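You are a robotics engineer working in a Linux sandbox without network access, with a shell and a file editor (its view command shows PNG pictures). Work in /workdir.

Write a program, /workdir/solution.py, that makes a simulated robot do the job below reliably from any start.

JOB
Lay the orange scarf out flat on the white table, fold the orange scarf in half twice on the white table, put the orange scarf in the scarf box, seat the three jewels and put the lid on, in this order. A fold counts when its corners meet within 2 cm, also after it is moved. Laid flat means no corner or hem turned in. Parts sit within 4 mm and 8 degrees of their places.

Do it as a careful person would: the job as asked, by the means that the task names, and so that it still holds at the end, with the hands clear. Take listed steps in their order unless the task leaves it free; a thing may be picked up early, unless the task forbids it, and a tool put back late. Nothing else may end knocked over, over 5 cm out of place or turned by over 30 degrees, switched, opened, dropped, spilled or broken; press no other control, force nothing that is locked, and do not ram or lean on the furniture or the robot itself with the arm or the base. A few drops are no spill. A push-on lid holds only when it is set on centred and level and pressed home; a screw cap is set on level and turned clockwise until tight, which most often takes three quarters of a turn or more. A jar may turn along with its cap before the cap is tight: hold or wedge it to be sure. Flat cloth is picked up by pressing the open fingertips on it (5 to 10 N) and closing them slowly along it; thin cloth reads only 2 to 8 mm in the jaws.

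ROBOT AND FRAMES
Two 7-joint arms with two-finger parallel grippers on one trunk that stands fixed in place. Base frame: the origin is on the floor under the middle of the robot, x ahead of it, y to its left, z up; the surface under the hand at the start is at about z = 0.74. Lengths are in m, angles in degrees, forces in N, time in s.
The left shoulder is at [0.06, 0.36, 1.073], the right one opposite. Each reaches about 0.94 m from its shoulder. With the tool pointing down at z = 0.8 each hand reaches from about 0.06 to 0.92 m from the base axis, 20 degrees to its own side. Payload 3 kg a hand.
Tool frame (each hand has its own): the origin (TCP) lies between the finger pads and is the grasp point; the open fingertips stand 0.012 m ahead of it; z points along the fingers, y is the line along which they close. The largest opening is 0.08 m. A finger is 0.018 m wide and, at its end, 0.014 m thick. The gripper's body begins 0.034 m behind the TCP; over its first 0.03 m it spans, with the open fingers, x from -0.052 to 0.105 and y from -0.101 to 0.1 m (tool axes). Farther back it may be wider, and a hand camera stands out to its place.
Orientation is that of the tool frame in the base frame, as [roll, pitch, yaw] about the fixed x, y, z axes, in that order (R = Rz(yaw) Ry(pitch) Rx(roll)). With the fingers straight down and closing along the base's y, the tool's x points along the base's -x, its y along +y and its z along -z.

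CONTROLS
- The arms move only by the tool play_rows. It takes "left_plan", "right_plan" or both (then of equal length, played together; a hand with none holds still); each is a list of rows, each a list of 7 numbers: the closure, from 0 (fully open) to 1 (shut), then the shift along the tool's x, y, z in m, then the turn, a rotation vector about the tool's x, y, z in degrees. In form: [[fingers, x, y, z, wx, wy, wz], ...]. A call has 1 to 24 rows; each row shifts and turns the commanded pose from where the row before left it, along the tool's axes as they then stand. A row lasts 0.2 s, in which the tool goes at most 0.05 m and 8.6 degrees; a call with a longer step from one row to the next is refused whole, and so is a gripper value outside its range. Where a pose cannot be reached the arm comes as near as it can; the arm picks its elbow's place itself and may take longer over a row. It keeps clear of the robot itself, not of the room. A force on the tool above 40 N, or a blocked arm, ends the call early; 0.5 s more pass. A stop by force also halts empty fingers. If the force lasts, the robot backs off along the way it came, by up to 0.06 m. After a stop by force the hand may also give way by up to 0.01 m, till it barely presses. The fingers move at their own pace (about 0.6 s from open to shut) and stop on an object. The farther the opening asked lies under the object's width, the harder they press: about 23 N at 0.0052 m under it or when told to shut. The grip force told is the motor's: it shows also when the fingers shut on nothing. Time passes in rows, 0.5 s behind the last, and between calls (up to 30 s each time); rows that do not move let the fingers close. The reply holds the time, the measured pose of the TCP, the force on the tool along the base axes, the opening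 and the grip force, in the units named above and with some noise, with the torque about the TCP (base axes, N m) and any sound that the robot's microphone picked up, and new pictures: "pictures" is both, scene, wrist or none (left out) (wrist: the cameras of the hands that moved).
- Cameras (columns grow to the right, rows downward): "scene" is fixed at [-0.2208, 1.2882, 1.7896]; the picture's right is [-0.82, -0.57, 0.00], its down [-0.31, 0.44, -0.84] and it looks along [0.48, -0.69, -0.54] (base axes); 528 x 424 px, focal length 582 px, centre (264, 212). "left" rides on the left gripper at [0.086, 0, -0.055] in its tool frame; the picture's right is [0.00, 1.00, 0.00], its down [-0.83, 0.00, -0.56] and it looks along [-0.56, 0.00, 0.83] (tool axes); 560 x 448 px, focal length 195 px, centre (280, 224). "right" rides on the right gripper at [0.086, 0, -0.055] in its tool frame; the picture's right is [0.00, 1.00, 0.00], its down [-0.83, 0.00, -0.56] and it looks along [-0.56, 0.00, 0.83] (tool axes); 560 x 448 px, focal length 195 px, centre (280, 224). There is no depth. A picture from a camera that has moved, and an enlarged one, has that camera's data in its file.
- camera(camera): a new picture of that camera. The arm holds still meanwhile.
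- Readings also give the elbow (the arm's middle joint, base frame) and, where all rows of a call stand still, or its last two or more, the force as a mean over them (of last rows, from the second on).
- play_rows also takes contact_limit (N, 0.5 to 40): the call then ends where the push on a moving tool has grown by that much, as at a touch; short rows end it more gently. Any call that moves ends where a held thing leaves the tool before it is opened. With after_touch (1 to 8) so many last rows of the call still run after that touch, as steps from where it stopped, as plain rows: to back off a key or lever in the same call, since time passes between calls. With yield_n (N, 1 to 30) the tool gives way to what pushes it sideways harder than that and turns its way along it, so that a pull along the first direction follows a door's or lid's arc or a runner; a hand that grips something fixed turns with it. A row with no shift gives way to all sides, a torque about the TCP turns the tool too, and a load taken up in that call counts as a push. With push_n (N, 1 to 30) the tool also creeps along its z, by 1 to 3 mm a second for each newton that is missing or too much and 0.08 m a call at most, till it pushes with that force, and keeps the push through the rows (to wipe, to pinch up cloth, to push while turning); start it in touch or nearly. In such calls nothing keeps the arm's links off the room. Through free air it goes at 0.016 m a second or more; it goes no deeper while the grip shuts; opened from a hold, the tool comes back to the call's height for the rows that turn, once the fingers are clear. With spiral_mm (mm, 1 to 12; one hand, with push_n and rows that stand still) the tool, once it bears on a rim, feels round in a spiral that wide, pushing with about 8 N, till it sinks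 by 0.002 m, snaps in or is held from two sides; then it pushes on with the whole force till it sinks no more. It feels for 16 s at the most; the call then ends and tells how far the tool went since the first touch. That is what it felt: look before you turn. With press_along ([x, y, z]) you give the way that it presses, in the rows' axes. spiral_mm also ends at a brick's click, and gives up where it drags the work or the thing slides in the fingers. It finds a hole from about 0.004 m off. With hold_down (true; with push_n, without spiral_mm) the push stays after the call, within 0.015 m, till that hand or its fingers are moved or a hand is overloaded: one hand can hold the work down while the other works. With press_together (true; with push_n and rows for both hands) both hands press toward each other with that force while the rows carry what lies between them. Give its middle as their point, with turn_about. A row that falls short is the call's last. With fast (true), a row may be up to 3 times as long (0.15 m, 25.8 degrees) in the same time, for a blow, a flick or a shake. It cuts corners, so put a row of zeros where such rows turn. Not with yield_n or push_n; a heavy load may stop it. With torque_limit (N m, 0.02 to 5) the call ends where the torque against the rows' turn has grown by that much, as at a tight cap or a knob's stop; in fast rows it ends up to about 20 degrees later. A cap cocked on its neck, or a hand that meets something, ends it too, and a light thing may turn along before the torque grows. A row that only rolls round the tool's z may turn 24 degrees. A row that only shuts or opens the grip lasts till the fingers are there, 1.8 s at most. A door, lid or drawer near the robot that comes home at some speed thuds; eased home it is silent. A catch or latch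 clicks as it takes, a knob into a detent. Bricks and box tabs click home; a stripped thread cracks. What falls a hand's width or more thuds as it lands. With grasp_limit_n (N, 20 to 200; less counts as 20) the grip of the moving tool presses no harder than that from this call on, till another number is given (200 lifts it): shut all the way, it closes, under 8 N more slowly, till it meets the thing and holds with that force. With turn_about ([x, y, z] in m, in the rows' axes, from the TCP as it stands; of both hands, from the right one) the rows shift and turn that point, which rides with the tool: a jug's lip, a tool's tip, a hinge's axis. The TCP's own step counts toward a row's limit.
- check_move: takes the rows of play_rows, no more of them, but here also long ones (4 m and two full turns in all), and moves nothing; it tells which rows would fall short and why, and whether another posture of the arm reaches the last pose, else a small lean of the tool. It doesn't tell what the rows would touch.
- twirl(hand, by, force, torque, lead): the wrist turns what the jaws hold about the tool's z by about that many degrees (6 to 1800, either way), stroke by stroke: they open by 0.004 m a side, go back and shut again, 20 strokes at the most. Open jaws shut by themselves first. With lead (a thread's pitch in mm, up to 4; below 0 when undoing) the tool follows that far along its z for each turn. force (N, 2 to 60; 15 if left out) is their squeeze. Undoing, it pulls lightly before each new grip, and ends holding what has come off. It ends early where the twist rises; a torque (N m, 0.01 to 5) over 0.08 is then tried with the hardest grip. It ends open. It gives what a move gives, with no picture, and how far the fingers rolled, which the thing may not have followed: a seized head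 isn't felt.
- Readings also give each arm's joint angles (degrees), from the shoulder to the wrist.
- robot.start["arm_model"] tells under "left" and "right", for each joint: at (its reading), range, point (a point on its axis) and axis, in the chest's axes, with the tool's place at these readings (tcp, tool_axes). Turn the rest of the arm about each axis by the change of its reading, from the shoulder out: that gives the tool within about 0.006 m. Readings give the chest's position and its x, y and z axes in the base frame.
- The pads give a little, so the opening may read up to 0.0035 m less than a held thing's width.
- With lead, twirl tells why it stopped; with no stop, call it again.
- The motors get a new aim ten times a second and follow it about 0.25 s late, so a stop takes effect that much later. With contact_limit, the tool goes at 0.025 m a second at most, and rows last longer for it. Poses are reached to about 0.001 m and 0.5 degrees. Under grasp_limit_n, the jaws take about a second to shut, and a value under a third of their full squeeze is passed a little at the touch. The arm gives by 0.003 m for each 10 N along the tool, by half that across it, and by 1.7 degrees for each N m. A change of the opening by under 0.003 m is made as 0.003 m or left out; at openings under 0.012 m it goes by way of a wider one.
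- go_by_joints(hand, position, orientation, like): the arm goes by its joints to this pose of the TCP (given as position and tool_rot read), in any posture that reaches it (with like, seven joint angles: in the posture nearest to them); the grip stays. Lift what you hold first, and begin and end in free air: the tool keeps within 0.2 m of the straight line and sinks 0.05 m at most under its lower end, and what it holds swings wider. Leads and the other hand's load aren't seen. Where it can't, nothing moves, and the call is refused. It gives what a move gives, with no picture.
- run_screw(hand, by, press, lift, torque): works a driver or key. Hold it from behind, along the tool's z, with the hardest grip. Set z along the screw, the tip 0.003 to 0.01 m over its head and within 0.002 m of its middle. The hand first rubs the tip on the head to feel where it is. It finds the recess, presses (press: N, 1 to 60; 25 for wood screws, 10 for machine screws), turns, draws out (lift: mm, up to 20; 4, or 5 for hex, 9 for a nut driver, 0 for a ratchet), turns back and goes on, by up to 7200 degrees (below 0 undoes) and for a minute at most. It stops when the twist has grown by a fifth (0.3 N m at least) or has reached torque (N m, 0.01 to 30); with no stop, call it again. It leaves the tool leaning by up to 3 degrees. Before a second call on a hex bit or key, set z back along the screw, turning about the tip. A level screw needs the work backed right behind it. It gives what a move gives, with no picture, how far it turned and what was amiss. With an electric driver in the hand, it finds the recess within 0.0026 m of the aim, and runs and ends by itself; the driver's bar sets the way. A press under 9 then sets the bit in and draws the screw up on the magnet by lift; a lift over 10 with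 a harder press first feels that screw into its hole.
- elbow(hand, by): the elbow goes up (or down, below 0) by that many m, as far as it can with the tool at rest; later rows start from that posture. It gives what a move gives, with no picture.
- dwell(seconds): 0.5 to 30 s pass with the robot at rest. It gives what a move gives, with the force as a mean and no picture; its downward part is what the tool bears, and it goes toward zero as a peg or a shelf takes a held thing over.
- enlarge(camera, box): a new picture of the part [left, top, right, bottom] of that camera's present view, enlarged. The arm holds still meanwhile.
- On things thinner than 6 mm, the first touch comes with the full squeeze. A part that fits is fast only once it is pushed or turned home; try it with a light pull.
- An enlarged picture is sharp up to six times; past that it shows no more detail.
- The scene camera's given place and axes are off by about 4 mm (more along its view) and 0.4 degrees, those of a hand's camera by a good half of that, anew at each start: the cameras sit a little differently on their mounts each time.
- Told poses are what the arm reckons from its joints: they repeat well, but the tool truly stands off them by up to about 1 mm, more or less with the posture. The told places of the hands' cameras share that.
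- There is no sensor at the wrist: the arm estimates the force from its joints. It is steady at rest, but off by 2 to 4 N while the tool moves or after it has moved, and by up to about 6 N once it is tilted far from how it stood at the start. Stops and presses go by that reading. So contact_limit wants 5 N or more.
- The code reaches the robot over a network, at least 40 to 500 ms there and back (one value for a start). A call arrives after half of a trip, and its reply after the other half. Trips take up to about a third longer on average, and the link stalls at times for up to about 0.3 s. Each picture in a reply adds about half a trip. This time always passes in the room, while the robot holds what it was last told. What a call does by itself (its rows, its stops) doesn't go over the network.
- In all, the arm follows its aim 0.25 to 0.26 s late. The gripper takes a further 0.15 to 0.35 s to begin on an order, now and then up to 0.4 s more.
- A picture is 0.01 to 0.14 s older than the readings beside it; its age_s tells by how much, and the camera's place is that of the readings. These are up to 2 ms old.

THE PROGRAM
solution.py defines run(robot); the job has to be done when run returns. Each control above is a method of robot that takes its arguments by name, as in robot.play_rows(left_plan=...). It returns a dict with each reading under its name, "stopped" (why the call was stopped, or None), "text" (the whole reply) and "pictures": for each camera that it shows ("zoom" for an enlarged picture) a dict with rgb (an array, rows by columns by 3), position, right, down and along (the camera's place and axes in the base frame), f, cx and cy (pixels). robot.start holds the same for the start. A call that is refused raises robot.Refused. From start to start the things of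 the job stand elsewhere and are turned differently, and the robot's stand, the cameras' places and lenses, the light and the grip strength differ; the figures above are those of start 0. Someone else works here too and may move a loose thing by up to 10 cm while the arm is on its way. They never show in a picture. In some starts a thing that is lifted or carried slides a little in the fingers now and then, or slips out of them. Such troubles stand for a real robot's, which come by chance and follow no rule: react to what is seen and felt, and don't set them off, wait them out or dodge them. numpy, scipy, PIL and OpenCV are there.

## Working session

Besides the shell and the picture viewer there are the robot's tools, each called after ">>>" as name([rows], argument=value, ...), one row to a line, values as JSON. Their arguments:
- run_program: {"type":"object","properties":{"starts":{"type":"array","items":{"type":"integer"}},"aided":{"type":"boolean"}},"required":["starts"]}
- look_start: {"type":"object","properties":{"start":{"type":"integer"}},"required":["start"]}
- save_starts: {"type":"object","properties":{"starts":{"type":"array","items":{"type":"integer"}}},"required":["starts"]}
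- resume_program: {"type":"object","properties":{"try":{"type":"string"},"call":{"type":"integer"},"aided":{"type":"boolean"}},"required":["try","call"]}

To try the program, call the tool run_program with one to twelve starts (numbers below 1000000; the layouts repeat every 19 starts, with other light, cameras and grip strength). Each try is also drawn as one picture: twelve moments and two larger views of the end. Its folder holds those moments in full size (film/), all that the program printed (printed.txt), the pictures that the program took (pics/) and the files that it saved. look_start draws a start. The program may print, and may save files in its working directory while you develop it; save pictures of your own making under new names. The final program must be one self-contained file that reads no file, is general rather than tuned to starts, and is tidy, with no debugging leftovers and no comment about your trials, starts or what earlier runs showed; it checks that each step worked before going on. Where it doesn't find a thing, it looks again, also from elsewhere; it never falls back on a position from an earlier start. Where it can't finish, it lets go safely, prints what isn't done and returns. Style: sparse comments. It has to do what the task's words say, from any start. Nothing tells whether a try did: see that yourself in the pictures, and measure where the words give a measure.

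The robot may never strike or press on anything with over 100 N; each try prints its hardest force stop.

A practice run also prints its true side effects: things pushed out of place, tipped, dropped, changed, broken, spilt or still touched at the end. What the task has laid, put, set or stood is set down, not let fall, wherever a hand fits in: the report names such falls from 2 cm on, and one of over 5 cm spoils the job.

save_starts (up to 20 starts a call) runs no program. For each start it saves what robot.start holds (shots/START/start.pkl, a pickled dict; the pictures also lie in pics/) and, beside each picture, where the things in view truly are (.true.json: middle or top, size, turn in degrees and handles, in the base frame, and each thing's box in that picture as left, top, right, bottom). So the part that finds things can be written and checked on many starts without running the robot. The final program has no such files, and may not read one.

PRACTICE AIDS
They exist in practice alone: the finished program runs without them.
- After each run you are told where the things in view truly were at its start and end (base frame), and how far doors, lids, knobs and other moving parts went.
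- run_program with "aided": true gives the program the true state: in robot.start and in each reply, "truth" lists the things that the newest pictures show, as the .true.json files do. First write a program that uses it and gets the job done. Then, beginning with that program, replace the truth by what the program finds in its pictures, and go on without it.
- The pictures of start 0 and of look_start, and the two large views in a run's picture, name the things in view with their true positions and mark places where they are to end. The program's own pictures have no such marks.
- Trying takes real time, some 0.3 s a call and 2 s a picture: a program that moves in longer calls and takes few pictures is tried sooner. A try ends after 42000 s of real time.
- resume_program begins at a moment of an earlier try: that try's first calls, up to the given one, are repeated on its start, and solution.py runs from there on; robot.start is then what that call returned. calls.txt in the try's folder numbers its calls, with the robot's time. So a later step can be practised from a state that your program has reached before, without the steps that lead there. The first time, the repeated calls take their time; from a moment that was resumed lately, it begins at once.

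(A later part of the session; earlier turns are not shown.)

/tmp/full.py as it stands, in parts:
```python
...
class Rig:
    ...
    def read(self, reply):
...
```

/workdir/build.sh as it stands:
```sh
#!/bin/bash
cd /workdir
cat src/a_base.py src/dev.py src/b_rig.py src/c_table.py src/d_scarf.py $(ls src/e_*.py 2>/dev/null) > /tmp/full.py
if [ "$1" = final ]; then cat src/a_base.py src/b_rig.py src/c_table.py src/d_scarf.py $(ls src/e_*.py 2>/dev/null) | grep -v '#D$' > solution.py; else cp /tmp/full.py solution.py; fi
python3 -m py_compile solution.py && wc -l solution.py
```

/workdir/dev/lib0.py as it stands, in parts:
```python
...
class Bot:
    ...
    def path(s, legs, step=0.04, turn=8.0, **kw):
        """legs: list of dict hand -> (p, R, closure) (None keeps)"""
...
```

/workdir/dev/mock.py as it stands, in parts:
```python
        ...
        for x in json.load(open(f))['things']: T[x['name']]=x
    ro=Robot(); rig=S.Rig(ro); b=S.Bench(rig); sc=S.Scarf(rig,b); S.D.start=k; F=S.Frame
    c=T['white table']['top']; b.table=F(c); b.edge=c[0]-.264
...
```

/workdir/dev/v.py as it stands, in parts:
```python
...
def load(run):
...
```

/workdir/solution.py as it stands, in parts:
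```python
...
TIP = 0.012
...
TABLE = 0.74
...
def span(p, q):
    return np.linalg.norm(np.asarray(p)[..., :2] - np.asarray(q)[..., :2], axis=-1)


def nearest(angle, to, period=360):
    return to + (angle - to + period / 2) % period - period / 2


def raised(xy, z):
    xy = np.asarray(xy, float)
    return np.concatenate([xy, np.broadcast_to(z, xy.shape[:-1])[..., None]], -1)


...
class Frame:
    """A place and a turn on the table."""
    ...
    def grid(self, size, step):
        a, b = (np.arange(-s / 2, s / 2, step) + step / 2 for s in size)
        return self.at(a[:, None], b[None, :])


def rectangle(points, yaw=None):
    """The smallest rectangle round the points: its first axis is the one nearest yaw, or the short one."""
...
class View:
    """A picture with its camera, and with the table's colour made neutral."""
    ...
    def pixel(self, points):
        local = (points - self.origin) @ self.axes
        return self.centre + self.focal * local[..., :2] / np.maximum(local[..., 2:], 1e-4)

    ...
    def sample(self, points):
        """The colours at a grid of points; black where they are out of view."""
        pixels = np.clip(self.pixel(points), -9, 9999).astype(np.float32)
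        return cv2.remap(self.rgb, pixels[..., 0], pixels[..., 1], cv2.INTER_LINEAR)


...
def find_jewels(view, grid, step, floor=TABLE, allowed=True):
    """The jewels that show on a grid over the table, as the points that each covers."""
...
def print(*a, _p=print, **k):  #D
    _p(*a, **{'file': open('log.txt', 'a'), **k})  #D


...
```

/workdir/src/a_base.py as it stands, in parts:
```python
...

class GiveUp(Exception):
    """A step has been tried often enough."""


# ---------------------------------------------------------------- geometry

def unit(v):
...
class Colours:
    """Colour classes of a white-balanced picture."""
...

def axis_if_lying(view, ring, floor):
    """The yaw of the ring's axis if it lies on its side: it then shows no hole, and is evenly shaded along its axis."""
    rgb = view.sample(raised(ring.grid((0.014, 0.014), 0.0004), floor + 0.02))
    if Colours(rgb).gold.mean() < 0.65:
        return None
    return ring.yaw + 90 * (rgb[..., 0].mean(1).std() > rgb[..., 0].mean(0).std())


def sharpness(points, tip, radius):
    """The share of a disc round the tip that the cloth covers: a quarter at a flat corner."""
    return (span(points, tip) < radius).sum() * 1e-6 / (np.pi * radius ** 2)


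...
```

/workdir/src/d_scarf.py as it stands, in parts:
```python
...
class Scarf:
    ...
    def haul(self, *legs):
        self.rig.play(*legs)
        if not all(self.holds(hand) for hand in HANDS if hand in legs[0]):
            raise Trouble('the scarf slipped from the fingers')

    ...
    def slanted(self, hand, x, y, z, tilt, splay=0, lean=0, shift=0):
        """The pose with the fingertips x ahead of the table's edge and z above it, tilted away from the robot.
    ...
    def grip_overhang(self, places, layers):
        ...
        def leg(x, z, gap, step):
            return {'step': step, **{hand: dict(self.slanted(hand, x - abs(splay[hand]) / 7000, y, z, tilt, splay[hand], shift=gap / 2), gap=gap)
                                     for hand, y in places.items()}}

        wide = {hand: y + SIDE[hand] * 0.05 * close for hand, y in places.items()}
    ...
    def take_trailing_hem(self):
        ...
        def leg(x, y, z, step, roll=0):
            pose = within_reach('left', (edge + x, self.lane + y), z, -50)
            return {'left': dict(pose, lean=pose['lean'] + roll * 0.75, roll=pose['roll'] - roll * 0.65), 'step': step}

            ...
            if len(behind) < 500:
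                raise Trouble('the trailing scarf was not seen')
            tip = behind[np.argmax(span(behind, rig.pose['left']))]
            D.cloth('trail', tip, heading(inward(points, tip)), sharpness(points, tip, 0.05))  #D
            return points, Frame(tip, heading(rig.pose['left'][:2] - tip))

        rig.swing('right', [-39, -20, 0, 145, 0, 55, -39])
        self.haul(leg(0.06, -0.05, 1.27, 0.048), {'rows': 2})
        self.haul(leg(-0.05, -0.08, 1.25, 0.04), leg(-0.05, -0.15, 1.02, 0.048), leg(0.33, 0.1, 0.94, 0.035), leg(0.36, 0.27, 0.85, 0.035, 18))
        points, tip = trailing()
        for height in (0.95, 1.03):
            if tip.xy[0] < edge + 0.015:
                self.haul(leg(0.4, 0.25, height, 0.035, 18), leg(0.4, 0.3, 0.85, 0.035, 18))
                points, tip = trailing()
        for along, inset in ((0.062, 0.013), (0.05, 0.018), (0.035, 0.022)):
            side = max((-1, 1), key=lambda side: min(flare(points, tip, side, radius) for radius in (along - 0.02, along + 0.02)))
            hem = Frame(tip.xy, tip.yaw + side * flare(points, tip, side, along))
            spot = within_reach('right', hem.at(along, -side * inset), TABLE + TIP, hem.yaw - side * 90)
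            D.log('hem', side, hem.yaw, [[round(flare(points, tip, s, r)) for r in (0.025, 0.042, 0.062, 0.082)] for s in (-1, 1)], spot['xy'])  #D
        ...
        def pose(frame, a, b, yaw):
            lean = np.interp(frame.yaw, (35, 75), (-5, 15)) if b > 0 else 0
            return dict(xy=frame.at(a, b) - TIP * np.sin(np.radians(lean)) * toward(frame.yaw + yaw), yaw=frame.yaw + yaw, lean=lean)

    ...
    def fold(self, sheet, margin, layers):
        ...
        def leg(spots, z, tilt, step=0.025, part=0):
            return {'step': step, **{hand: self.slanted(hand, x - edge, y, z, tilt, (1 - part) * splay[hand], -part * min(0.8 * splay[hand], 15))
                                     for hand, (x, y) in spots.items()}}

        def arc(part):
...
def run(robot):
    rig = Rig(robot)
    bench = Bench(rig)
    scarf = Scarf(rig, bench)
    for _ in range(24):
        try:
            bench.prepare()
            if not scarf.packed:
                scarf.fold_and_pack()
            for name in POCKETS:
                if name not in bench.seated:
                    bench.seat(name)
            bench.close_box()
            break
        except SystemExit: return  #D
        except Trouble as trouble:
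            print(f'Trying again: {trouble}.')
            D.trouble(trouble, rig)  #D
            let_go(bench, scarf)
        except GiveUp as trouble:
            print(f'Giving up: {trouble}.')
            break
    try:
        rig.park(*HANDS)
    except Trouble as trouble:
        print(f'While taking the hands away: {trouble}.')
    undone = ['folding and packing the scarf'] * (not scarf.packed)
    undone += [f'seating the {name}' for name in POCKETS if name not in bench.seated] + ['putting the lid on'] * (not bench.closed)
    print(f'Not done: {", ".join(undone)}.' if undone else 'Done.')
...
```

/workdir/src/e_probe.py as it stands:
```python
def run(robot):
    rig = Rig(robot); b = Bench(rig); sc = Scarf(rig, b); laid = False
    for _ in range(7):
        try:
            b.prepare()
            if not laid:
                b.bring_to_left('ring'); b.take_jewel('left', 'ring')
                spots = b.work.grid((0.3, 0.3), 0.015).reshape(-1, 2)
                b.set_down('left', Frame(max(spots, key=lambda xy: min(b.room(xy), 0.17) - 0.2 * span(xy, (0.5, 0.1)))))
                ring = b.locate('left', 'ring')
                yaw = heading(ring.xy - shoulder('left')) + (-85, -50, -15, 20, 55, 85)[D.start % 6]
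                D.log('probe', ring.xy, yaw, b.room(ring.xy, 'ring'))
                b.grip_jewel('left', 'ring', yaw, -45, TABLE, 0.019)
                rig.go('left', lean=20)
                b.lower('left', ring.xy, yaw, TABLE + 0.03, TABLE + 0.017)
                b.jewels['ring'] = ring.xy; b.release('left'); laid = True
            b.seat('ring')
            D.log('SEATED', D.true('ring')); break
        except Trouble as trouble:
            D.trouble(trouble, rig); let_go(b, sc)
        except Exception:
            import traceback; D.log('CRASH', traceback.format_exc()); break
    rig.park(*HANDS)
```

```bash
cd /workdir; for s in 157 161 164; do echo == $s; grep -v "calib\|survey\|TEXT\|Trying" runs/051_start$s/log.txt | cut -c1-230; done; for s in 158 159 160 162 163; do echo == $s; grep "probe\|TROUBLE\|SEATED" runs/051_start$s/log.txt | cut -c1-150; done
```

```text
== 157
   37|1 work [0.6505, -0.0298] 0.4205
   40|1 close ring [0.4788, -0.1137] 0.0 ([0.479, -0.114, 0.752], 82.0, 0)
   46|2 grip ring 0.0269 [0.4783, -0.1127, 0.7647, -63.8003, 0.2, -0.1] ([0.479, -0.114, 0.752], 82.0, 0)
   56|2 set down ring [0.508, 0.1127]
   57|2 close ring [0.5087, 0.1112] 0.0 ([0.509, 0.111, 0.752], 82.0, 0)
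   57|2 probe [0.5087, 0.1112] -79.0135 0.1337
   64|3 grip ring 0.0259 [0.5084, 0.1111, 0.7588, -79.2103, -44.5004, 0.214] ([0.508, 0.11, 0.752], 80.0, 0)
   76|4 box [0.7356, 0.3579] 202.5282 ([0.736, 0.357, 0.763], -158.0, 0)
   79|4 close ring [0.5078, 0.1134] 12.0947 ([0.508, 0.113, 0.753], 8.0, 91)
   85|4 grip ring 0.0254 [0.5073, 0.1139, 0.7584, -77.8998, 0.1, 0.1] ([0.508, 0.113, 0.753], 8.0, 91)
   94|5 set down ring [0.508, 0.1127]
   96|5 close ring [0.5091, 0.1101] 11.31 ([0.509, 0.11, 0.753], 15.0, 89)
  101|5 grip ring 0.0257 [0.5094, 0.1094, 0.7584, -79.0309, 20.2001, 0.1877] ([0.509, 0.11, 0.753], 15.0, 89)
  110|5 TROUBLE the ring lay on its side ['run', 'seat'] {'left': [0.509, 0.11, 0.787, -78.629, -44.9, -0.071], 'right': [0.359, -0.599, 1.05, -0.1, 0.0, -0.1]} {'left': 0.0367, 'right': 0.0799}
  129|6 box [0.7358, 0.3579] 202.5335 ([0.736, 0.357, 0.763], -158.0, 0)
  131|6 close ring [0.5099, 0.1084] 0.0 ([0.51, 0.108, 0.752], 80.0, 0)
  137|6 grip ring 0.0266 [0.51, 0.1086, 0.7658, -44.2014, 0.2, -0.4] ([0.51, 0.108, 0.752], 80.0, 0)
  145|7 insert ring [0.84, 0.2842] [0.8396, 0.2835, 0.7813, -67.4002, 0.1, -0.1] 0.0127 ([0.84, 0.283, 0.768], 56.0, 0) ([0.736, 0.357, 0.763], -158.0, 0)
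  154|7 pressed ring -0.0004 ([0.84, 0.283, 0.768], 56.0, 0) ([0.736, 0.357, 0.763], -158.0, 0)
  154|7 SEATED ([0.84, 0.283, 0.768], 56.0, 0)
== 161
   41|1 work [0.601, 0.0495] 0.371
   44|2 close ring [0.5083, 0.1201] 0.0 ([0.509, 0.12, 0.752], -118.0, 0)
   50|2 grip ring 0.0266 [0.5081, 0.1208, 0.765, -13.1995, 0.3, 0.1] ([0.509, 0.121, 0.752], -118.0, 0)
   59|2 set down ring [0.4585, 0.192]
   61|3 close ring [0.46, 0.1917] 0.0 ([0.46, 0.191, 0.752], -119.0, 0)
   61|3 probe [0.46, 0.1917] 62.1836 0.0838
   68|3 TROUBLE the fingers met something above the ring ['run', 'grip_jewel', 'grip'] {'left': [0.46, 0.191, 0.772, 62.261, -44.0, 0.144], 'right': [0.358, -0.6, 1.05, -0.1, 0.0, 0.3]} {'left': 0.0456, 'right': 0.08}
   87|4 close ring [0.4598, 0.1918] 0.0 ([0.46, 0.191, 0.752], -119.0, 0)
   93|4 grip ring 0.0272 [0.4599, 0.1918, 0.765, -38.1998, 0.1, 0.1] ([0.46, 0.192, 0.752], -118.0, 0)
   94|4 TROUBLE stopped in row 4 (left hand): the held thing left the tool; the commanded pose is now the measured one ['run', 'take_jewel', 'grip_jewel', 'grip', 'play'] {'left': [0.459, 0.192, 0.828, -38.299, 0.2, 0.2], 'right':
While letting go: something slipped from the fingers.
  114|5 close ring [0.4593, 0.1916] 45.0 ([0.459, 0.191, 0.752], -109.0, 0)
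  120|5 grip ring 0.0258 [0.4595, 0.1912, 0.7651, -37.6, 0.0, -0.0] ([0.459, 0.192, 0.752], -104.0, 0)
  129|5 set down ring [0.4585, 0.177]
  130|6 close ring [0.4583, 0.1774] 0.0 ([0.458, 0.177, 0.752], -104.0, 0)
  130|6 probe [0.4583, 0.1774] 60.3685 0.0869
  138|6 grip ring 0.0267 [0.4585, 0.1772, 0.7592, 60.1824, -44.9007, -0.2833] ([0.458, 0.177, 0.752], -104.0, 0)
  151|6 box [0.6272, 0.3902] -85.0568 ([0.627, 0.39, 0.763], -85.0, 0)
  154|7 close ring [0.4544, 0.1749] -29.0547 ([0.454, 0.175, 0.753], -26.0, 91)
  160|7 grip ring 0.024 [0.4546, 0.1744, 0.758, -29.0997, -0.2, -0.1] ([0.455, 0.175, 0.753], -28.0, 90)
  169|7 set down ring [0.4585, 0.177]
  171|7 close ring [0.4583, 0.1771] -28.3009 ([0.458, 0.177, 0.753], -25.0, 91)
  179|8 grip ring 0.0259 [0.4588, 0.1768, 0.7577, 61.5, 19.9, 0.0] ([0.459, 0.177, 0.753], -25.0, 91)
  189|8 TROUBLE the ring lay on its side ['run', 'seat'] {'left': [0.458, 0.177, 0.787, 61.87, -44.8, -0.071], 'right': [0.361, -0.599, 1.05, 0.0, 0.0, -0.2]} {'left': 0.037, 'right': 0.08}
  209|9 box [0.6268, 0.3907] -85.0719 ([0.627, 0.39, 0.763], -85.0, 0)
  213|9 close ring [0.4612, 0.1812] 0.0 ([0.461, 0.181, 0.752], -96.0, 0)
  219|9 grip ring 0.027 [0.4612, 0.1802, 0.7649, -39.1003, -0.2, 0.1] ([0.461, 0.181, 0.752], -96.0, 0)
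  224|9 TROUBLE stopped in row 9 (left hand): the held thing left the tool; the commanded pose is now the measured one ['run', 'seat', 'insert', 'carry', 'play'] {'left': [0.677, 0.414, 0.826, -3.299, -0.1, -0.3], 'right': [0.361,
  245|10 close ring None None ([0.631, 0.365, 0.756], -76.0, 0)
  245|10 TROUBLE the ring is not where it was ['run', 'seat', 'bring_to_left', 'move', 'take_jewel', 'locate', 'close_look'] {'left': [0.762, 0.397, 0.878, -10.1, -0.1, 0.0], 'right': [0.362, -0.598, 1.05, -0.1, -0.1, 0.1]} {'left
  269|11 close ring [0.6307, 0.3648] 0.0 ([0.631, 0.365, 0.756], -76.0, 0)
  274|12 grip ring 0.0258 [0.6306, 0.3643, 0.769, -14.6, 0.0, -0.1] ([0.63, 0.365, 0.756], -84.0, 1)
  278|12 TROUBLE stopped in row 2 (left hand): the held thing left the tool; the commanded pose is now the measured one ['run', 'seat', 'bring_to_left', 'move', 'set_down', 'carry', 'play'] {'left': [0.598, 0.338, 0.83, -14.6, 0.1
  296|13 close ring [0.6295, 0.3639] 0.0 ([0.63, 0.365, 0.756], -81.0, 0)
  298|13 close ring [0.6303, 0.3649] 0.0 ([0.63, 0.365, 0.756], -81.0, 0)
  304|13 grip ring 0.0258 [0.6305, 0.3643, 0.7695, -14.8, 0.0, 0.0] ([0.63, 0.364, 0.756], -81.0, 0)
  313|13 set down ring [0.448, 0.224]
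  316|14 box [0.6266, 0.3905] -85.1118 ([0.627, 0.39, 0.763], -85.0, 0)
  318|14 close ring [0.4487, 0.224] 0.0 ([0.449, 0.224, 0.752], -81.0, 0)
  324|14 grip ring 0.0275 [0.4494, 0.2239, 0.7661, -34.5993, -0.2, -0.2] ([0.449, 0.224, 0.752], -81.0, 0)
  332|14 insert ring [0.7284, 0.4675] [0.728, 0.4676, 0.7817, 4.9997, -0.2, 0.1] 0.0123 ([0.728, 0.468, 0.768], -42.0, 0) ([0.627, 0.39, 0.763], -85.0, 0)
  342|15 pressed ring 0.0 ([0.728, 0.468, 0.768], -41.0, 0) ([0.627, 0.39, 0.763], -85.0, 0)
  342|15 SEATED ([0.728, 0.468, 0.768], -41.0, 0)
== 164
   44|1 work [0.6, -0.137] 0.37
   47|2 close ring [0.4586, -0.0261] 0.0 ([0.459, -0.026, 0.752], 102.0, 0)
   53|2 grip ring 0.0255 [0.4581, -0.0261, 0.765, -59.3, 0.0, -0.1] ([0.459, -0.027, 0.752], 98.0, 0)
   63|2 set down ring [0.4575, 0.0055]
   65|3 close ring [0.4583, 0.0052] 0.0 ([0.458, 0.005, 0.752], 98.0, 0)
   65|3 probe [0.4583, 0.0052] -56.6971 0.0868
   72|3 grip ring 0.0262 [0.4585, 0.0059, 0.7593, -56.8824, -44.9007, 0.2833] ([0.459, 0.005, 0.752], 99.0, 0)
   85|4 box [0.685, 0.2145] -79.5041 ([0.686, 0.214, 0.763], -79.0, 0)
   88|4 close ring [0.4577, 0.0079] 32.4711 ([0.458, 0.007, 0.753], 29.0, 91)
   94|4 grip ring 0.0259 [0.4582, 0.0071, 0.7588, -57.3007, 0.4, -0.1] ([0.458, 0.007, 0.753], 29.0, 91)
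  103|5 set down ring [0.4575, 0.0055]
  105|5 close ring [0.4577, 0.0047] 33.6898 ([0.457, 0.005, 0.753], 36.0, 89)
  113|5 grip ring 0.0241 [0.4578, 0.0053, 0.7577, 33.4612, 20.3005, -0.3752] ([0.458, 0.004, 0.753], 33.0, 90)
  123|6 TROUBLE the ring lay on its side ['run', 'seat'] {'left': [0.457, 0.006, 0.787, 33.913, -45.3, -0.211], 'right': [0.36, -0.6, 1.051, 0.1, 0.1, -0.1]} {'left': 0.0371, 'right': 0.0801}
  143|6 box [0.6849, 0.2142] -79.4989 ([0.686, 0.214, 0.763], -79.0, 0)
  146|6 close ring [0.4498, -0.0008] 33.69 ([0.45, -0.001, 0.753], -150.0, 89)
  152|7 grip ring 0.0259 [0.4498, -0.0011, 0.7575, -56.2, 0.1, 0.0] ([0.45, -0.001, 0.753], -150.0, 89)
  162|7 set down ring [0.4575, 0.0055]
  164|7 close ring [0.458, 0.005] 33.69 ([0.458, 0.005, 0.753], -150.0, 89)
  173|7 grip ring 0.0241 [0.4576, 0.0056, 0.7587, 33.5656, 20.1, -0.0939] ([0.458, 0.005, 0.753], -148.0, 90)
  183|8 TROUBLE the ring lay on its side ['run', 'seat'] {'left': [0.458, 0.006, 0.788, 33.6, -44.9, 0.0], 'right': [0.361, -0.599, 1.049, 0.1, 0.1, -0.1]} {'left': 0.0371, 'right': 0.0801}
  204|9 box [0.685, 0.2144] -79.5093 ([0.686, 0.214, 0.763], -79.0, 0)
  207|9 close ring [0.4505, -0.0003] 33.6901 ([0.45, -0.001, 0.753], -147.0, 89)
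  213|9 grip ring 0.0259 [0.4506, -0.0002, 0.7585, -56.1, 0.2, 0.0] ([0.45, 0.0, 0.753], -147.0, 89)
  223|10 set down ring [0.4575, 0.0055]
  226|10 close ring [0.4582, 0.0055] 33.6901 ([0.458, 0.006, 0.753], -147.0, 89)
  234|10 grip ring 0.0238 [0.4579, 0.0056, 0.757, 33.5691, 20.2001, 0.1877] ([0.458, 0.005, 0.753], -147.0, 89)
  244|11 TROUBLE the ring lay on its side ['run', 'seat'] {'left': [0.458, 0.006, 0.788, 33.759, -45.0, 0.141], 'right': [0.36, -0.6, 1.05, 0.1, 0.1, -0.1]} {'left': 0.0367, 'right': 0.0801}
  263|12 box [0.685, 0.2143] -79.4885 ([0.686, 0.214, 0.763], -79.0, 0)
  267|12 close ring [0.4516, -0.0] 33.6901 ([0.451, 0.0, 0.753], -146.0, 89)
  274|13 grip ring 0.0259 [0.4516, -0.0005, 0.7581, -56.6002, 0.1, -0.1] ([0.451, 0.0, 0.753], -146.0, 89)
  284|13 set down ring [0.4575, 0.0055]
  285|13 close ring [0.4574, 0.0059] 33.6902 ([0.457, 0.006, 0.753], -146.0, 89)
  294|14 grip ring 0.0241 [0.4579, 0.0064, 0.758, 33.6979, 19.9003, -0.2821] ([0.457, 0.005, 0.753], -147.0, 89)
  305|14 TROUBLE the ring lay on its side ['run', 'seat'] {'left': [0.457, 0.006, 0.787, 33.711, -44.8, -0.213], 'right': [0.36, -0.6, 1.049, 0.1, 0.1, -0.1]} {'left': 0.0371, 'right': 0.0801}
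  325|15 box [0.6849, 0.2144] -79.4812 ([0.686, 0.214, 0.763], -79.0, 0)
  329|15 close ring [0.4495, -0.0001] 33.69 ([0.449, 0.0, 0.753], -145.0, 89)
  336|15 grip ring 0.0262 [0.4492, -0.0007, 0.758, -55.9998, 0.1, 0.1] ([0.449, -0.001, 0.753], -145.0, 89)
  345|15 set down ring [0.4575, 0.0055]
  347|15 close ring [0.458, 0.0061] 33.69 ([0.458, 0.006, 0.753], -144.0, 89)
  355|16 grip ring 0.0241 [0.4587, 0.0061, 0.7584, 33.6684, 20.0001, 0.1879] ([0.459, 0.005, 0.753], -146.0, 90)
  365|16 TROUBLE the ring lay on its side ['run', 'seat'] {'left': [0.457, 0.006, 0.787, 33.529, -44.9, 0.071], 'right': [0.361, -0.599, 1.05, 0.1, 0.1, -0.1]} {'left': 0.0371, 'right': 0.0801}
  385|17 box [0.6851, 0.2146] -79.5034 ([0.686, 0.214, 0.763], -79.0, 0)
  388|17 close ring [0.4502, -0.0002] 33.6901 ([0.45, 0.0, 0.753], 31.0, 89)
  395|17 grip ring 0.0259 [0.4504, -0.0003, 0.758, -55.8997, -0.1, -0.2] ([0.45, 0.0, 0.753], 31.0, 89)
  404|18 set down ring [0.4575, 0.0055]
  406|18 close ring [0.4579, 0.0053] 33.6902 ([0.458, 0.005, 0.753], 31.0, 89)
  415|18 grip ring 0.0238 [0.4585, 0.0049, 0.757, 33.6658, 20.0, -0.094] ([0.458, 0.004, 0.753], 33.0, 90)
  425|19 TROUBLE the ring lay on its side ['run', 'seat'] {'left': [0.458, 0.005, 0.786, 34.042, -45.1, -0.141], 'right': [0.361, -0.599, 1.05, 0.1, 0.1, -0.1]} {'left': 0.0367, 'right': 0.0801}
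  447|19 box [0.6851, 0.2143] -79.4687 ([0.686, 0.214, 0.763], -79.0, 0)
  451|20 close ring [0.4511, 0.0001] 33.6901 ([0.451, 0.0, 0.753], 33.0, 89)
  457|20 grip ring 0.0259 [0.4524, 0.0001, 0.7574, -56.2, 0.0, 0.0] ([0.452, 0.001, 0.753], 33.0, 89)
  467|21 set down ring [0.4575, 0.0055]
  469|21 close ring [0.4573, 0.0059] 33.6901 ([0.457, 0.006, 0.753], 33.0, 89)
  478|21 grip ring 0.0241 [0.4573, 0.0059, 0.758, 33.6959, 20.3003, -0.2814] ([0.457, 0.005, 0.753], 33.0, 89)
  488|22 TROUBLE the ring lay on its side ['run', 'seat'] {'left': [0.458, 0.006, 0.788, 34.112, -44.9, -0.213], 'right': [0.361, -0.598, 1.05, 0.1, 0.1, -0.1]} {'left': 0.0371, 'right': 0.0801}
== 158
   55|3 probe [0.4577, 0.1616] -41.5078 0.1072
  109|5 TROUBLE the ring lay on its side ['run', 'seat'] {'left': [0.458, 0.16, 0.787, -44.729, -45.1, -0.071], 'right': [0.362, -0.601, 1.049, 0.2, 0
  155|7 SEATED ([0.557, 0.502, 0.768], 158.0, 0)
== 159
   78|4 probe [0.5093, 0.1079] -9.2951 0.0976
  132|6 TROUBLE the ring lay on its side ['run', 'seat'] {'left': [0.508, 0.107, 0.788, -8.0, -44.6, 0.0], 'right': [0.36, -0.6, 1.05, -0.3, 0.2, 0.0]
  178|8 SEATED ([0.758, 0.443, 0.768], -54.0, 0)
== 160
   59|3 probe [0.5106, 0.2109] 36.6889 0.0939
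  113|6 TROUBLE the ring lay on its side ['run', 'seat'] {'left': [0.509, 0.213, 0.787, 37.288, -45.0, 0.212], 'right': [0.36, -0.599, 1.049, -0.2, 0.
  158|7 SEATED ([0.812, 0.365, 0.768], 153.0, 0)
== 162
   56|2 probe [0.459, 0.1672] -110.7908 0.1594
  108|5 TROUBLE the ring lay on its side ['run', 'seat'] {'left': [0.458, 0.169, 0.789, -108.541, -44.8, 0.142], 'right': [0.36, -0.599, 1.049, -0.2, 
  152|7 SEATED ([0.615, 0.482, 0.768], 72.0, 0)
== 163
   60|2 probe [0.5092, 0.0785] -82.0675 0.0745
  114|6 TROUBLE the ring lay on its side ['run', 'seat'] {'left': [0.509, 0.078, 0.787, -84.87, -44.7, 0.071], 'right': [0.359, -0.598, 1.049, -0.3, 0
  161|8 SEATED ([0.604, 0.284, 0.768], -132.0, 0)
```

```bash
cd /workdir; python3 dev/v.py 051_164 | cut -c1-500; python3 dev/v.py cols=4 w=400 051_164:13,14,19,20 051_157:14 051_160:14 051_162:14 051_163:14
```

```text
051_164 0:survey@2 1:survey@2 2:survey@7 3:measure@16 4:measure@20 5:measure@24 6:measure@32 7:measure@36 8:measure@39 9:choose_work_area@44 10:close_look@47 11:close_look@65 12:measure@85 13:close_look@88 14:close_look@105 15:survey@134 16:survey@134 17:survey@139 18:measure@143 19:close_look@146 20:close_look@164 21:survey@196 22:survey@196 23:survey@200 24:measure@204 25:close_look@207 26:close_look@226 27:survey@255 28:survey@255 29:survey@258 30:measure@263 31:close_look@267 32:close_look@2
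```

View /workdir/pics/a.png

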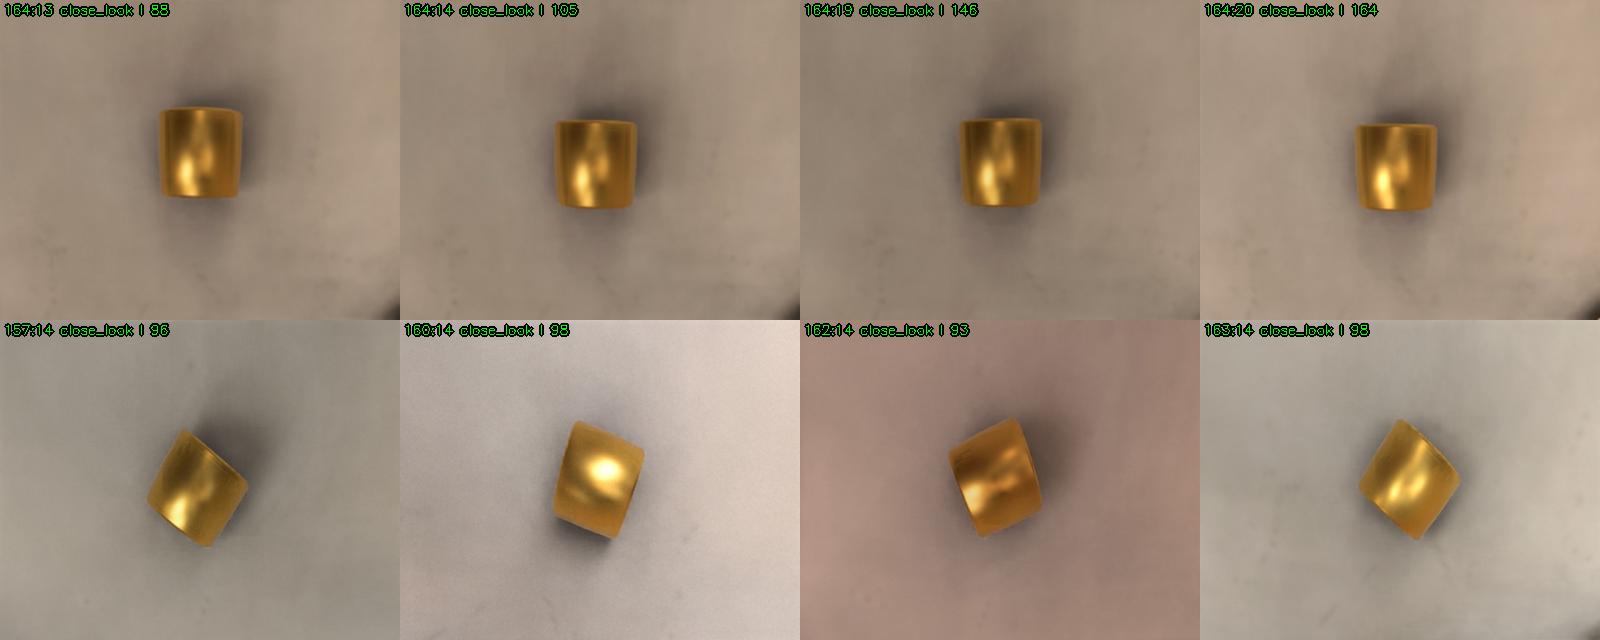

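```bash
cd /tmp/w; cat > /workdir/dev/ringa.py <<'E'
import sys,glob,numpy as np
sys.path[:0]=['/workdir','/workdir/dev']
from solution import *
from builtins import print
from v import load
for d in sorted(glob.glob('/workdir/runs/051*'))+['/workdir/runs/050_start153']:
    run=d.split('/')[-1]; P=load(run); n=0
    for i,p in enumerate(P):
        T=p['truth']; t=T.get('scarf ring')
        if p['tag']!='close_look' or not t or not 45<t['tilt']<135: continue
        n+=1
        if n>4: break
        v=View(p['pic'],p['white'],p['mount']); c=np.array(t['centre']); floor=c[2]-0.0135 if c[2]>.757 else TABLE
        step=.0004; pts=find_jewels(v,Frame(c).grid((.1,.1),step),step,floor).get('ring')
        fr,size=rectangle(pts,t['yaw']+90)
        o=[]
        for w in (.014,.018,.021):
            sh=v.sample(raised(fr.grid((w,w),step),floor+.02))[...,0]
            o+=[np.abs(np.diff(sh,axis=1)).mean()/np.abs(np.diff(sh,axis=0)).mean(), sh.mean(0).std()/sh.mean(1).std()]
        print(run,i,(size*1000).round(1),np.round(o,1))
E
python3 /workdir/dev/ringa.py
```

```text
051_start157 13 [25.9 27.7] [1.6 1.3 1.7 1.3 1.7 1.3]
051_start157 14 [25.9 27.6] [1.8 1.1 1.8 1.2 1.8 1.2]
051_start158 13 [25.5 27.2] [1.7 3.5 1.7 3.9 1.6 3. ]
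051_start158 14 [25.5 26.9] [1.6 3.5 1.6 2.8 1.7 2.3]
051_start159 14 [25.8 27.8] [2.1 3.2 2.2 2.2 2.  1.8]
051_start159 15 [25.9 27.8] [2.3 3.2 2.2 2.3 2.  2. ]
051_start160 13 [25.5 27.5] [1.7 2.2 1.6 1.5 1.5 1.2]
051_start160 14 [25.4 27.5] [1.7 2.2 1.6 1.5 1.5 1.2]
051_start161 22 [25.8 27.6] [1.9 1.9 1.9 2.2 1.8 2.3]
051_start161 23 [25.8 27.6] [1.8 1.8 1.9 2.1 1.7 2.2]
051_start162 13 [25.8 27.7] [1.9 1.6 2.1 1.8 2.2 1.9]
051_start162 14 [25.9 27.7] [2.  2.1 2.1 2.  2.1 2.1]
051_start163 13 [25.9 27.7] [2.2 3.5 2.  3.7 1.9 3.7]
051_start163 14 [25.9 27.7] [2.3 3.7 2.  3.8 1.9 3.8]
051_start164 13 [25.8 27.6] [1.4 0.7 1.7 0.8 1.8 0.9]
051_start164 14 [25.6 27.5] [1.4 0.9 1.7 1.  1.8 1.1]
051_start164 19 [25.7 27.6] [1.4 0.9 1.7 1.  1.8 1.1]
051_start164 20 [25.7 27.5] [1.3 0.9 1.6 1.  1.8 1.1]
050_start153 69 [25.7 27.5] [2.5 3.  2.8 3.3 2.7 3.5]
050_start153 74 [25.9 27.4] [2.5 2.9 2.8 3.4 2.8 3.7]
050_start153 79 [25.9 27.4] [2.6 3.1 2.9 3.7 2.9 4.1]
050_start153 84 [25.8 27.4] [2.5 3.  2.8 3.4 2.8 3.7]
```

```bash
cd /workdir; mv src/e_probe.py exp/e_probe_ring.py; python3 - <<'E'
def sub(s,a,b):
    assert s.count(a)==1,(s.count(a),a)
    return s.replace(a,b)
p='src/a_base.py'; s=open(p).read()
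s=sub(s,s[s.index("def axis_if_lying"):s.index("def sharpness(")],'''def axis_if_lying(view, ring, floor):
    """The yaw of the ring's axis if it lies on its side: it then shows no hole, and streaks along its axis."""
    rgb = view.sample(raised(ring.grid((0.018, 0.018), 0.0004), floor + 0.02))
    if Colours(rgb[5:-5, 5:-5]).gold.mean() < 0.65:
        return None
    return ring.yaw + 90 * np.argmin([np.abs(np.diff(rgb[..., 0], axis=axis)).mean() for axis in (0, 1)])


''')
s=sub(s,'''class GiveUp(Exception):
    """A step has been tried often enough."""
''','''class GiveUp(Exception):
    """A step has been tried often enough."""


MISHAPS = (Trouble, ValueError, LookupError, cv2.error)  # the last three: a picture that nothing can be fitted to
''')
open(p,'w').write(s)
p='src/d_scarf.py'; s=open(p).read()
s=sub(s,"""        except SystemExit: return  #D
        except Trouble as trouble:""","""        except SystemExit: return  #D
        except MISHAPS as trouble:""")
s=sub(s,"""            except Trouble as trouble:
                print(f'While letting go""","""            except MISHAPS as trouble:
                print(f'While letting go""")
open(p,'w').write(s)
E
./build.sh; sed -n 80,120p dev/mock.py; cd /tmp/w; timeout 500 python3 /workdir/dev/mock.py 0 1 2 3 4 5 6 7 8 9 10 11 12 13 14 15 16 17 18 2>&1 | cut -c1-200 | tail -30; grep -c TROUBLE log.txt; tail -2 log.txt | cut -c1-200
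```

```text
1640 solution.py
    ph=S.Bench.press_home; b.press_home=lambda *a:ph(b,*a) or True
    def seen():
        b.measure('left',b.box,S.BOX_SIZE,S.BOX_TOP,S.nearest(b.box.yaw,0,90)); return rect(*b.box.at(*S.INSIDE),.175,.175,b.box.yaw)
    sc.seen_in_box=seen
    try:
        sc.fold_and_pack(); t1=ro.t
        for n in S.POCKETS: b.seat(n)
        b.close_box(); print(k,'ok',round(e,3),round(y,3),round(t1),round(ro.t),ro.worst)
    except S.Trouble as t: print(k,'TROUBLE',t,[f.name for f in __import__('traceback').extract_tb(sys.exc_info()[2])],ro.worst)
0 ok 0.421 -0.057 615 782 {'GAP grip_overhang': np.float64(0.024), 'GAP fold': np.float64(0.015)}
1 ok 0.371 0.031 610 778 {'GAP grip_overhang': np.float64(0.024), 'GAP fold': np.float64(0.015)}
2 ok 0.371 -0.016 586 782 {'GAP grip_overhang': np.float64(0.024), 'GAP fold': np.float64(0.015)}
3 ok 0.371 0.0 608 753 {'GAP grip_overhang': np.float64(0.024), 'GAP fold': np.float64(0.015)}
4 ok 0.371 -0.063 584 756 {'GAP grip_overhang': np.float64(0.024), 'GAP fold': np.float64(0.015)}
5 ok 0.421 -0.03 619 791 {'GAP grip_overhang': np.float64(0.024), 'GAP fold': np.float64(0.015)}
6 ok 0.371 0.021 608 750 {'GAP grip_overhang': np.float64(0.024), 'GAP fold': np.float64(0.015)}
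7 ok 0.421 -0.034 616 781 {'GAP grip_overhang': np.float64(0.024), 'GAP fold': np.float64(0.015)}
8 ok 0.421 0.068 600 773 {'GAP grip_overhang': np.float64(0.024), 'GAP fold': np.float64(0.015)}
9 ok 0.371 0.049 587 753 {'GAP grip_overhang': np.float64(0.024), 'GAP fold': np.float64(0.015)}
10 ok 0.371 0.025 568 741 {'GAP grip_overhang': np.float64(0.024), 'GAP fold': np.float64(0.015)}
11 ok 0.421 -0.061 611 776 {'GAP grip_overhang': np.float64(0.024), 'GAP fold': np.float64(0.015)}
12 ok 0.371 -0.138 628 765 {'GAP grip_overhang': np.float64(0.024), 'GAP fold': np.float64(0.015)}
13 ok 0.421 -0.006 592 766 {'GAP grip_overhang': np.float64(0.024), 'GAP fold': np.float64(0.015)}
14 ok 0.421 -0.021 587 762 {'GAP grip_overhang': np.float64(0.024), 'GAP fold': np.float64(0.015)}
15 ok 0.371 -0.012 614 776 {'GAP grip_overhang': np.float64(0.024), 'GAP fold': np.float64(0.015)}
16 ok 0.421 -0.095 616 786 {'GAP grip_overhang': np.float64(0.024), 'GAP fold': np.float64(0.015)}
17 ok 0.421 -0.119 611 784 {'GAP grip_overhang': np.float64(0.024), 'GAP fold': np.float64(0.015)}
18 ok 0.371 -0.078 606 753 {'GAP grip_overhang': np.float64(0.024), 'GAP fold': np.float64(0.015)}
0
  753|1    TEXT ['']
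  753|1 pressed lid 0.02 (None, None, None) (None, None, None)
```

```bash
cd /tmp/w; cat > /workdir/dev/ringb.py <<'E'
import sys,glob,numpy as np
sys.path[:0]=['/workdir','/workdir/dev']
from solution import *
from builtins import print
from v import load
ok=bad=0
for d in sorted(glob.glob('/workdir/runs/05[01]*')):
    run=d.split('/')[-1]; P=load(run)
    for i,p in enumerate(P[:130]):
        T=p['truth']; t=T.get('scarf ring')
        if p['tag']!='close_look' or not t: continue
        v=View(p['pic'],p['white'],p['mount']); c=np.array(t['centre']); px=v.pixel(c)
        if not (150<px[0]<410 and 100<px[1]<350): continue
        floor=c[2]-0.0135 if c[2]>.757 else TABLE
        pts=find_jewels(v,Frame(c).grid((.1,.1),.0004),.0004,floor).get('ring')
        if pts is None or span(pts.mean(0),c)>.01: continue
        a=axis_if_lying(v,Frame(pts.mean(0),rectangle(pts,0)[0].yaw),floor)
        good=(a is None) if not 45<t['tilt']<135 else a is not None and abs(nearest(a-t['yaw']-90,0,180))<12
        ok+=good; bad+=not good
        if not good: print(run,i,a,t['yaw'],t['tilt'])
print(ok,bad)
E
python3 /workdir/dev/ringb.py
```

```text
102 0
```

```bash
cd /workdir; ./build.sh final; cp -r src old/src_052; cp solution.py old/final_052.py; grep -n "\bD\.\|#D\|pickle\|open(" solution.py; grep -n "#" solution.py | grep -v -- "-----"; python3 - <<'E'
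import ast,builtins,re
src=open('/workdir/solution.py').read(); t=ast.parse(src)
defs=[n.name for n in ast.walk(t) if isinstance(n,(ast.FunctionDef,ast.ClassDef))]
print('unused',[d for d in defs if len(re.findall(r'\b'+d+r'\b',src))<2 and not d.startswith('__')])
consts=set(re.findall(r'\b[A-Z][A-Z_]{2,}\b',src)); print([c for c in consts if len(re.findall(r'\b'+c+r'\b',src))<2])
print(max(map(len,src.split('\n'))), [i+1 for i,l in enumerate(src.split('\n')) if len(l)>140])
print([i+1 for i,(a,b) in enumerate(zip(src.split('\n'),src.split('\n')[2:])) if False])
E
grep -n -B2 -A3 "^$" solution.py | grep -A3 -B3 "def slip_out" ; cd /tmp/w; sed 's/S.D.start=k; //' /workdir/dev/mock.py > mockf.py; python3 mockf.py 0 5 12 | cut -c1-100
```

```text
1557 solution.py
41:MISHAPS = (Trouble, ValueError, LookupError, cv2.error)  # the last three: a picture that nothing can be fitted to
200:        yellow = np.interp(red, (235, 254), (0.57, 0.67))  # overexposed orange looks yellower
347:    if 'ring' not in found and floor == TABLE:  # from straight above, only its thin rim shows
481:            self.pose[hand][3] = (self.pose[hand][3] + goal[3]) / 2  # the yaw is counted on through a half turn
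1019:    # By the layers that are folded over: how far before the far hem each hand's fingertips end, and how far to the left.
1022:    THICKNESS = {1: 0.0006, 2: 0.00175, 4: 0.00325}  # the least that so many layers read in the jaws
1039:        rgb[beyond & (red < 1.5 * rgb[..., 2]) & (red < 1.4 * np.median(red[beyond]))] = 0  # the floor
unused ['run']
['MORPH_ELLIPSE', 'INTER_LINEAR']
145 [1110, 1196, 1420]
[]
1131-        return splay
1132:
1133:
1134-    def slip_out(self, hands, way):
1135-        """Opens the slanted hands and draws them from under the cloth, the way that they lean."""
1136-        rig = self.rig
--
0 ok 0.421 -0.057 615 782 {'GAP grip_overhang': np.float64(0.024), 'GAP fold': np.float64(0.015)}
5 ok 0.421 -0.03 619 791 {'GAP grip_overhang': np.float64(0.024), 'GAP fold': np.float64(0.015)}
12 ok 0.371 -0.138 628 765 {'GAP grip_overhang': np.float64(0.024), 'GAP fold': np.float64(0.015)}
```

```bash
cd /workdir; python3 - <<'E'
def sub(s,a,b):
    assert s.count(a)==1,(s.count(a),a)
    return s.replace(a,b)
p='src/d_scarf.py'; s=open(p).read()
s=sub(s,"""        return splay

    def tips(self, hand): return self.rig.pose[hand][:3] + TIP * self.rig.axes[hand][:, 2]  #D
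""","""        return splay
    def tips(self, hand): return self.rig.pose[hand][:3] + TIP * self.rig.axes[hand][:, 2]  #D
""")
s=sub(s,"""            return {'step': step, **{hand: dict(self.slanted(hand, x - abs(splay[hand]) / 7000, y, z, tilt, splay[hand], shift=gap / 2), gap=gap)
                                     for hand, y in places.items()}}
""","""            poses = {hand: self.slanted(hand, x - abs(splay[hand]) / 7000, y, z, tilt, splay[hand], shift=gap / 2)
                     for hand, y in places.items()}
            return {'step': step, **{hand: dict(pose, gap=gap) for hand, pose in poses.items()}}
""")
s=sub(s,"""        self.haul(leg(-0.05, -0.08, 1.25, 0.04), leg(-0.05, -0.15, 1.02, 0.048), leg(0.33, 0.1, 0.94, 0.035), leg(0.36, 0.27, 0.85, 0.035, 18))
""","""        self.haul(leg(-0.05, -0.08, 1.25, 0.04), leg(-0.05, -0.15, 1.02, 0.048),
                  leg(0.33, 0.1, 0.94, 0.035), leg(0.36, 0.27, 0.85, 0.035, 18))
""")
s=sub(s,"""            return {'step': step, **{hand: self.slanted(hand, x - edge, y, z, tilt, (1 - part) * splay[hand], -part * min(0.8 * splay[hand], 15))
                                     for hand, (x, y) in spots.items()}}
""","""            turns = {hand: ((1 - part) * splay[hand], -part * min(0.8 * splay[hand], 15)) for hand in spots}
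            return {'step': step, **{hand: self.slanted(hand, x - edge, y, z, tilt, *turns[hand]) for hand, (x, y) in spots.items()}}
""")
open(p,'w').write(s)
E
./build.sh final; rm -r old/src_052; cp -r src old/src_052; cp solution.py old/final_052.py; cd /tmp/w; python3 mockf.py 0 5 12 | cut -c1-100; cd /workdir; grep -n -B3 -A2 "^# -----" solution.py | cut -c1-80 | head -50; tail -5 solution.py | cut -c1-100; md5sum solution.py
```

```text
1558 solution.py
0 ok 0.421 -0.057 615 782 {'GAP grip_overhang': np.float64(0.024), 'GAP fold': np.float64(0.015)}
5 ok 0.421 -0.03 619 791 {'GAP grip_overhang': np.float64(0.024), 'GAP fold': np.float64(0.015)}
12 ok 0.371 -0.138 628 765 {'GAP grip_overhang': np.float64(0.024), 'GAP fold': np.float64(0.015)}
41-MISHAPS = (Trouble, ValueError, LookupError, cv2.error)  # the last three: a 
42-
43-
44:# ---------------------------------------------------------------- geometry
45-
46-def unit(v):
--
144-    return Frame(np.array(centre) / 1000, nearest(angle, yaw or 0, 180)), si
145-
146-
147:# ---------------------------------------------------------------- vision
148-
149-class View:
--
414-                and cKDTree(self.points[::7]).query(np.linspace(*ends, 30))[
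415-
416-
417:# ---------------------------------------------------------------- arms
418-
419-class Rig:
--
575-        return View(picture, self.white[hand], self.mount[hand])
576-
577-
578:# ---------------------------------------------------------------- the table
579-
580-class Bench:
--
1009-        self.closed = True
1010-
1011-
1012:# ---------------------------------------------------------------- the scar
1013-
1014-class Scarf:
    except Trouble as trouble:
        print(f'While taking the hands away: {trouble}.')
    undone = ['folding and packing the scarf'] * (not scarf.packed)
    undone += [f'seating the {name}' for name in POCKETS if name not in bench.seated] + ['putting th
    print(f'Not done: {", ".join(undone)}.' if undone else 'Done.')
bd28cfc253085bb4964b1a87a39f99a9  solution.py
```

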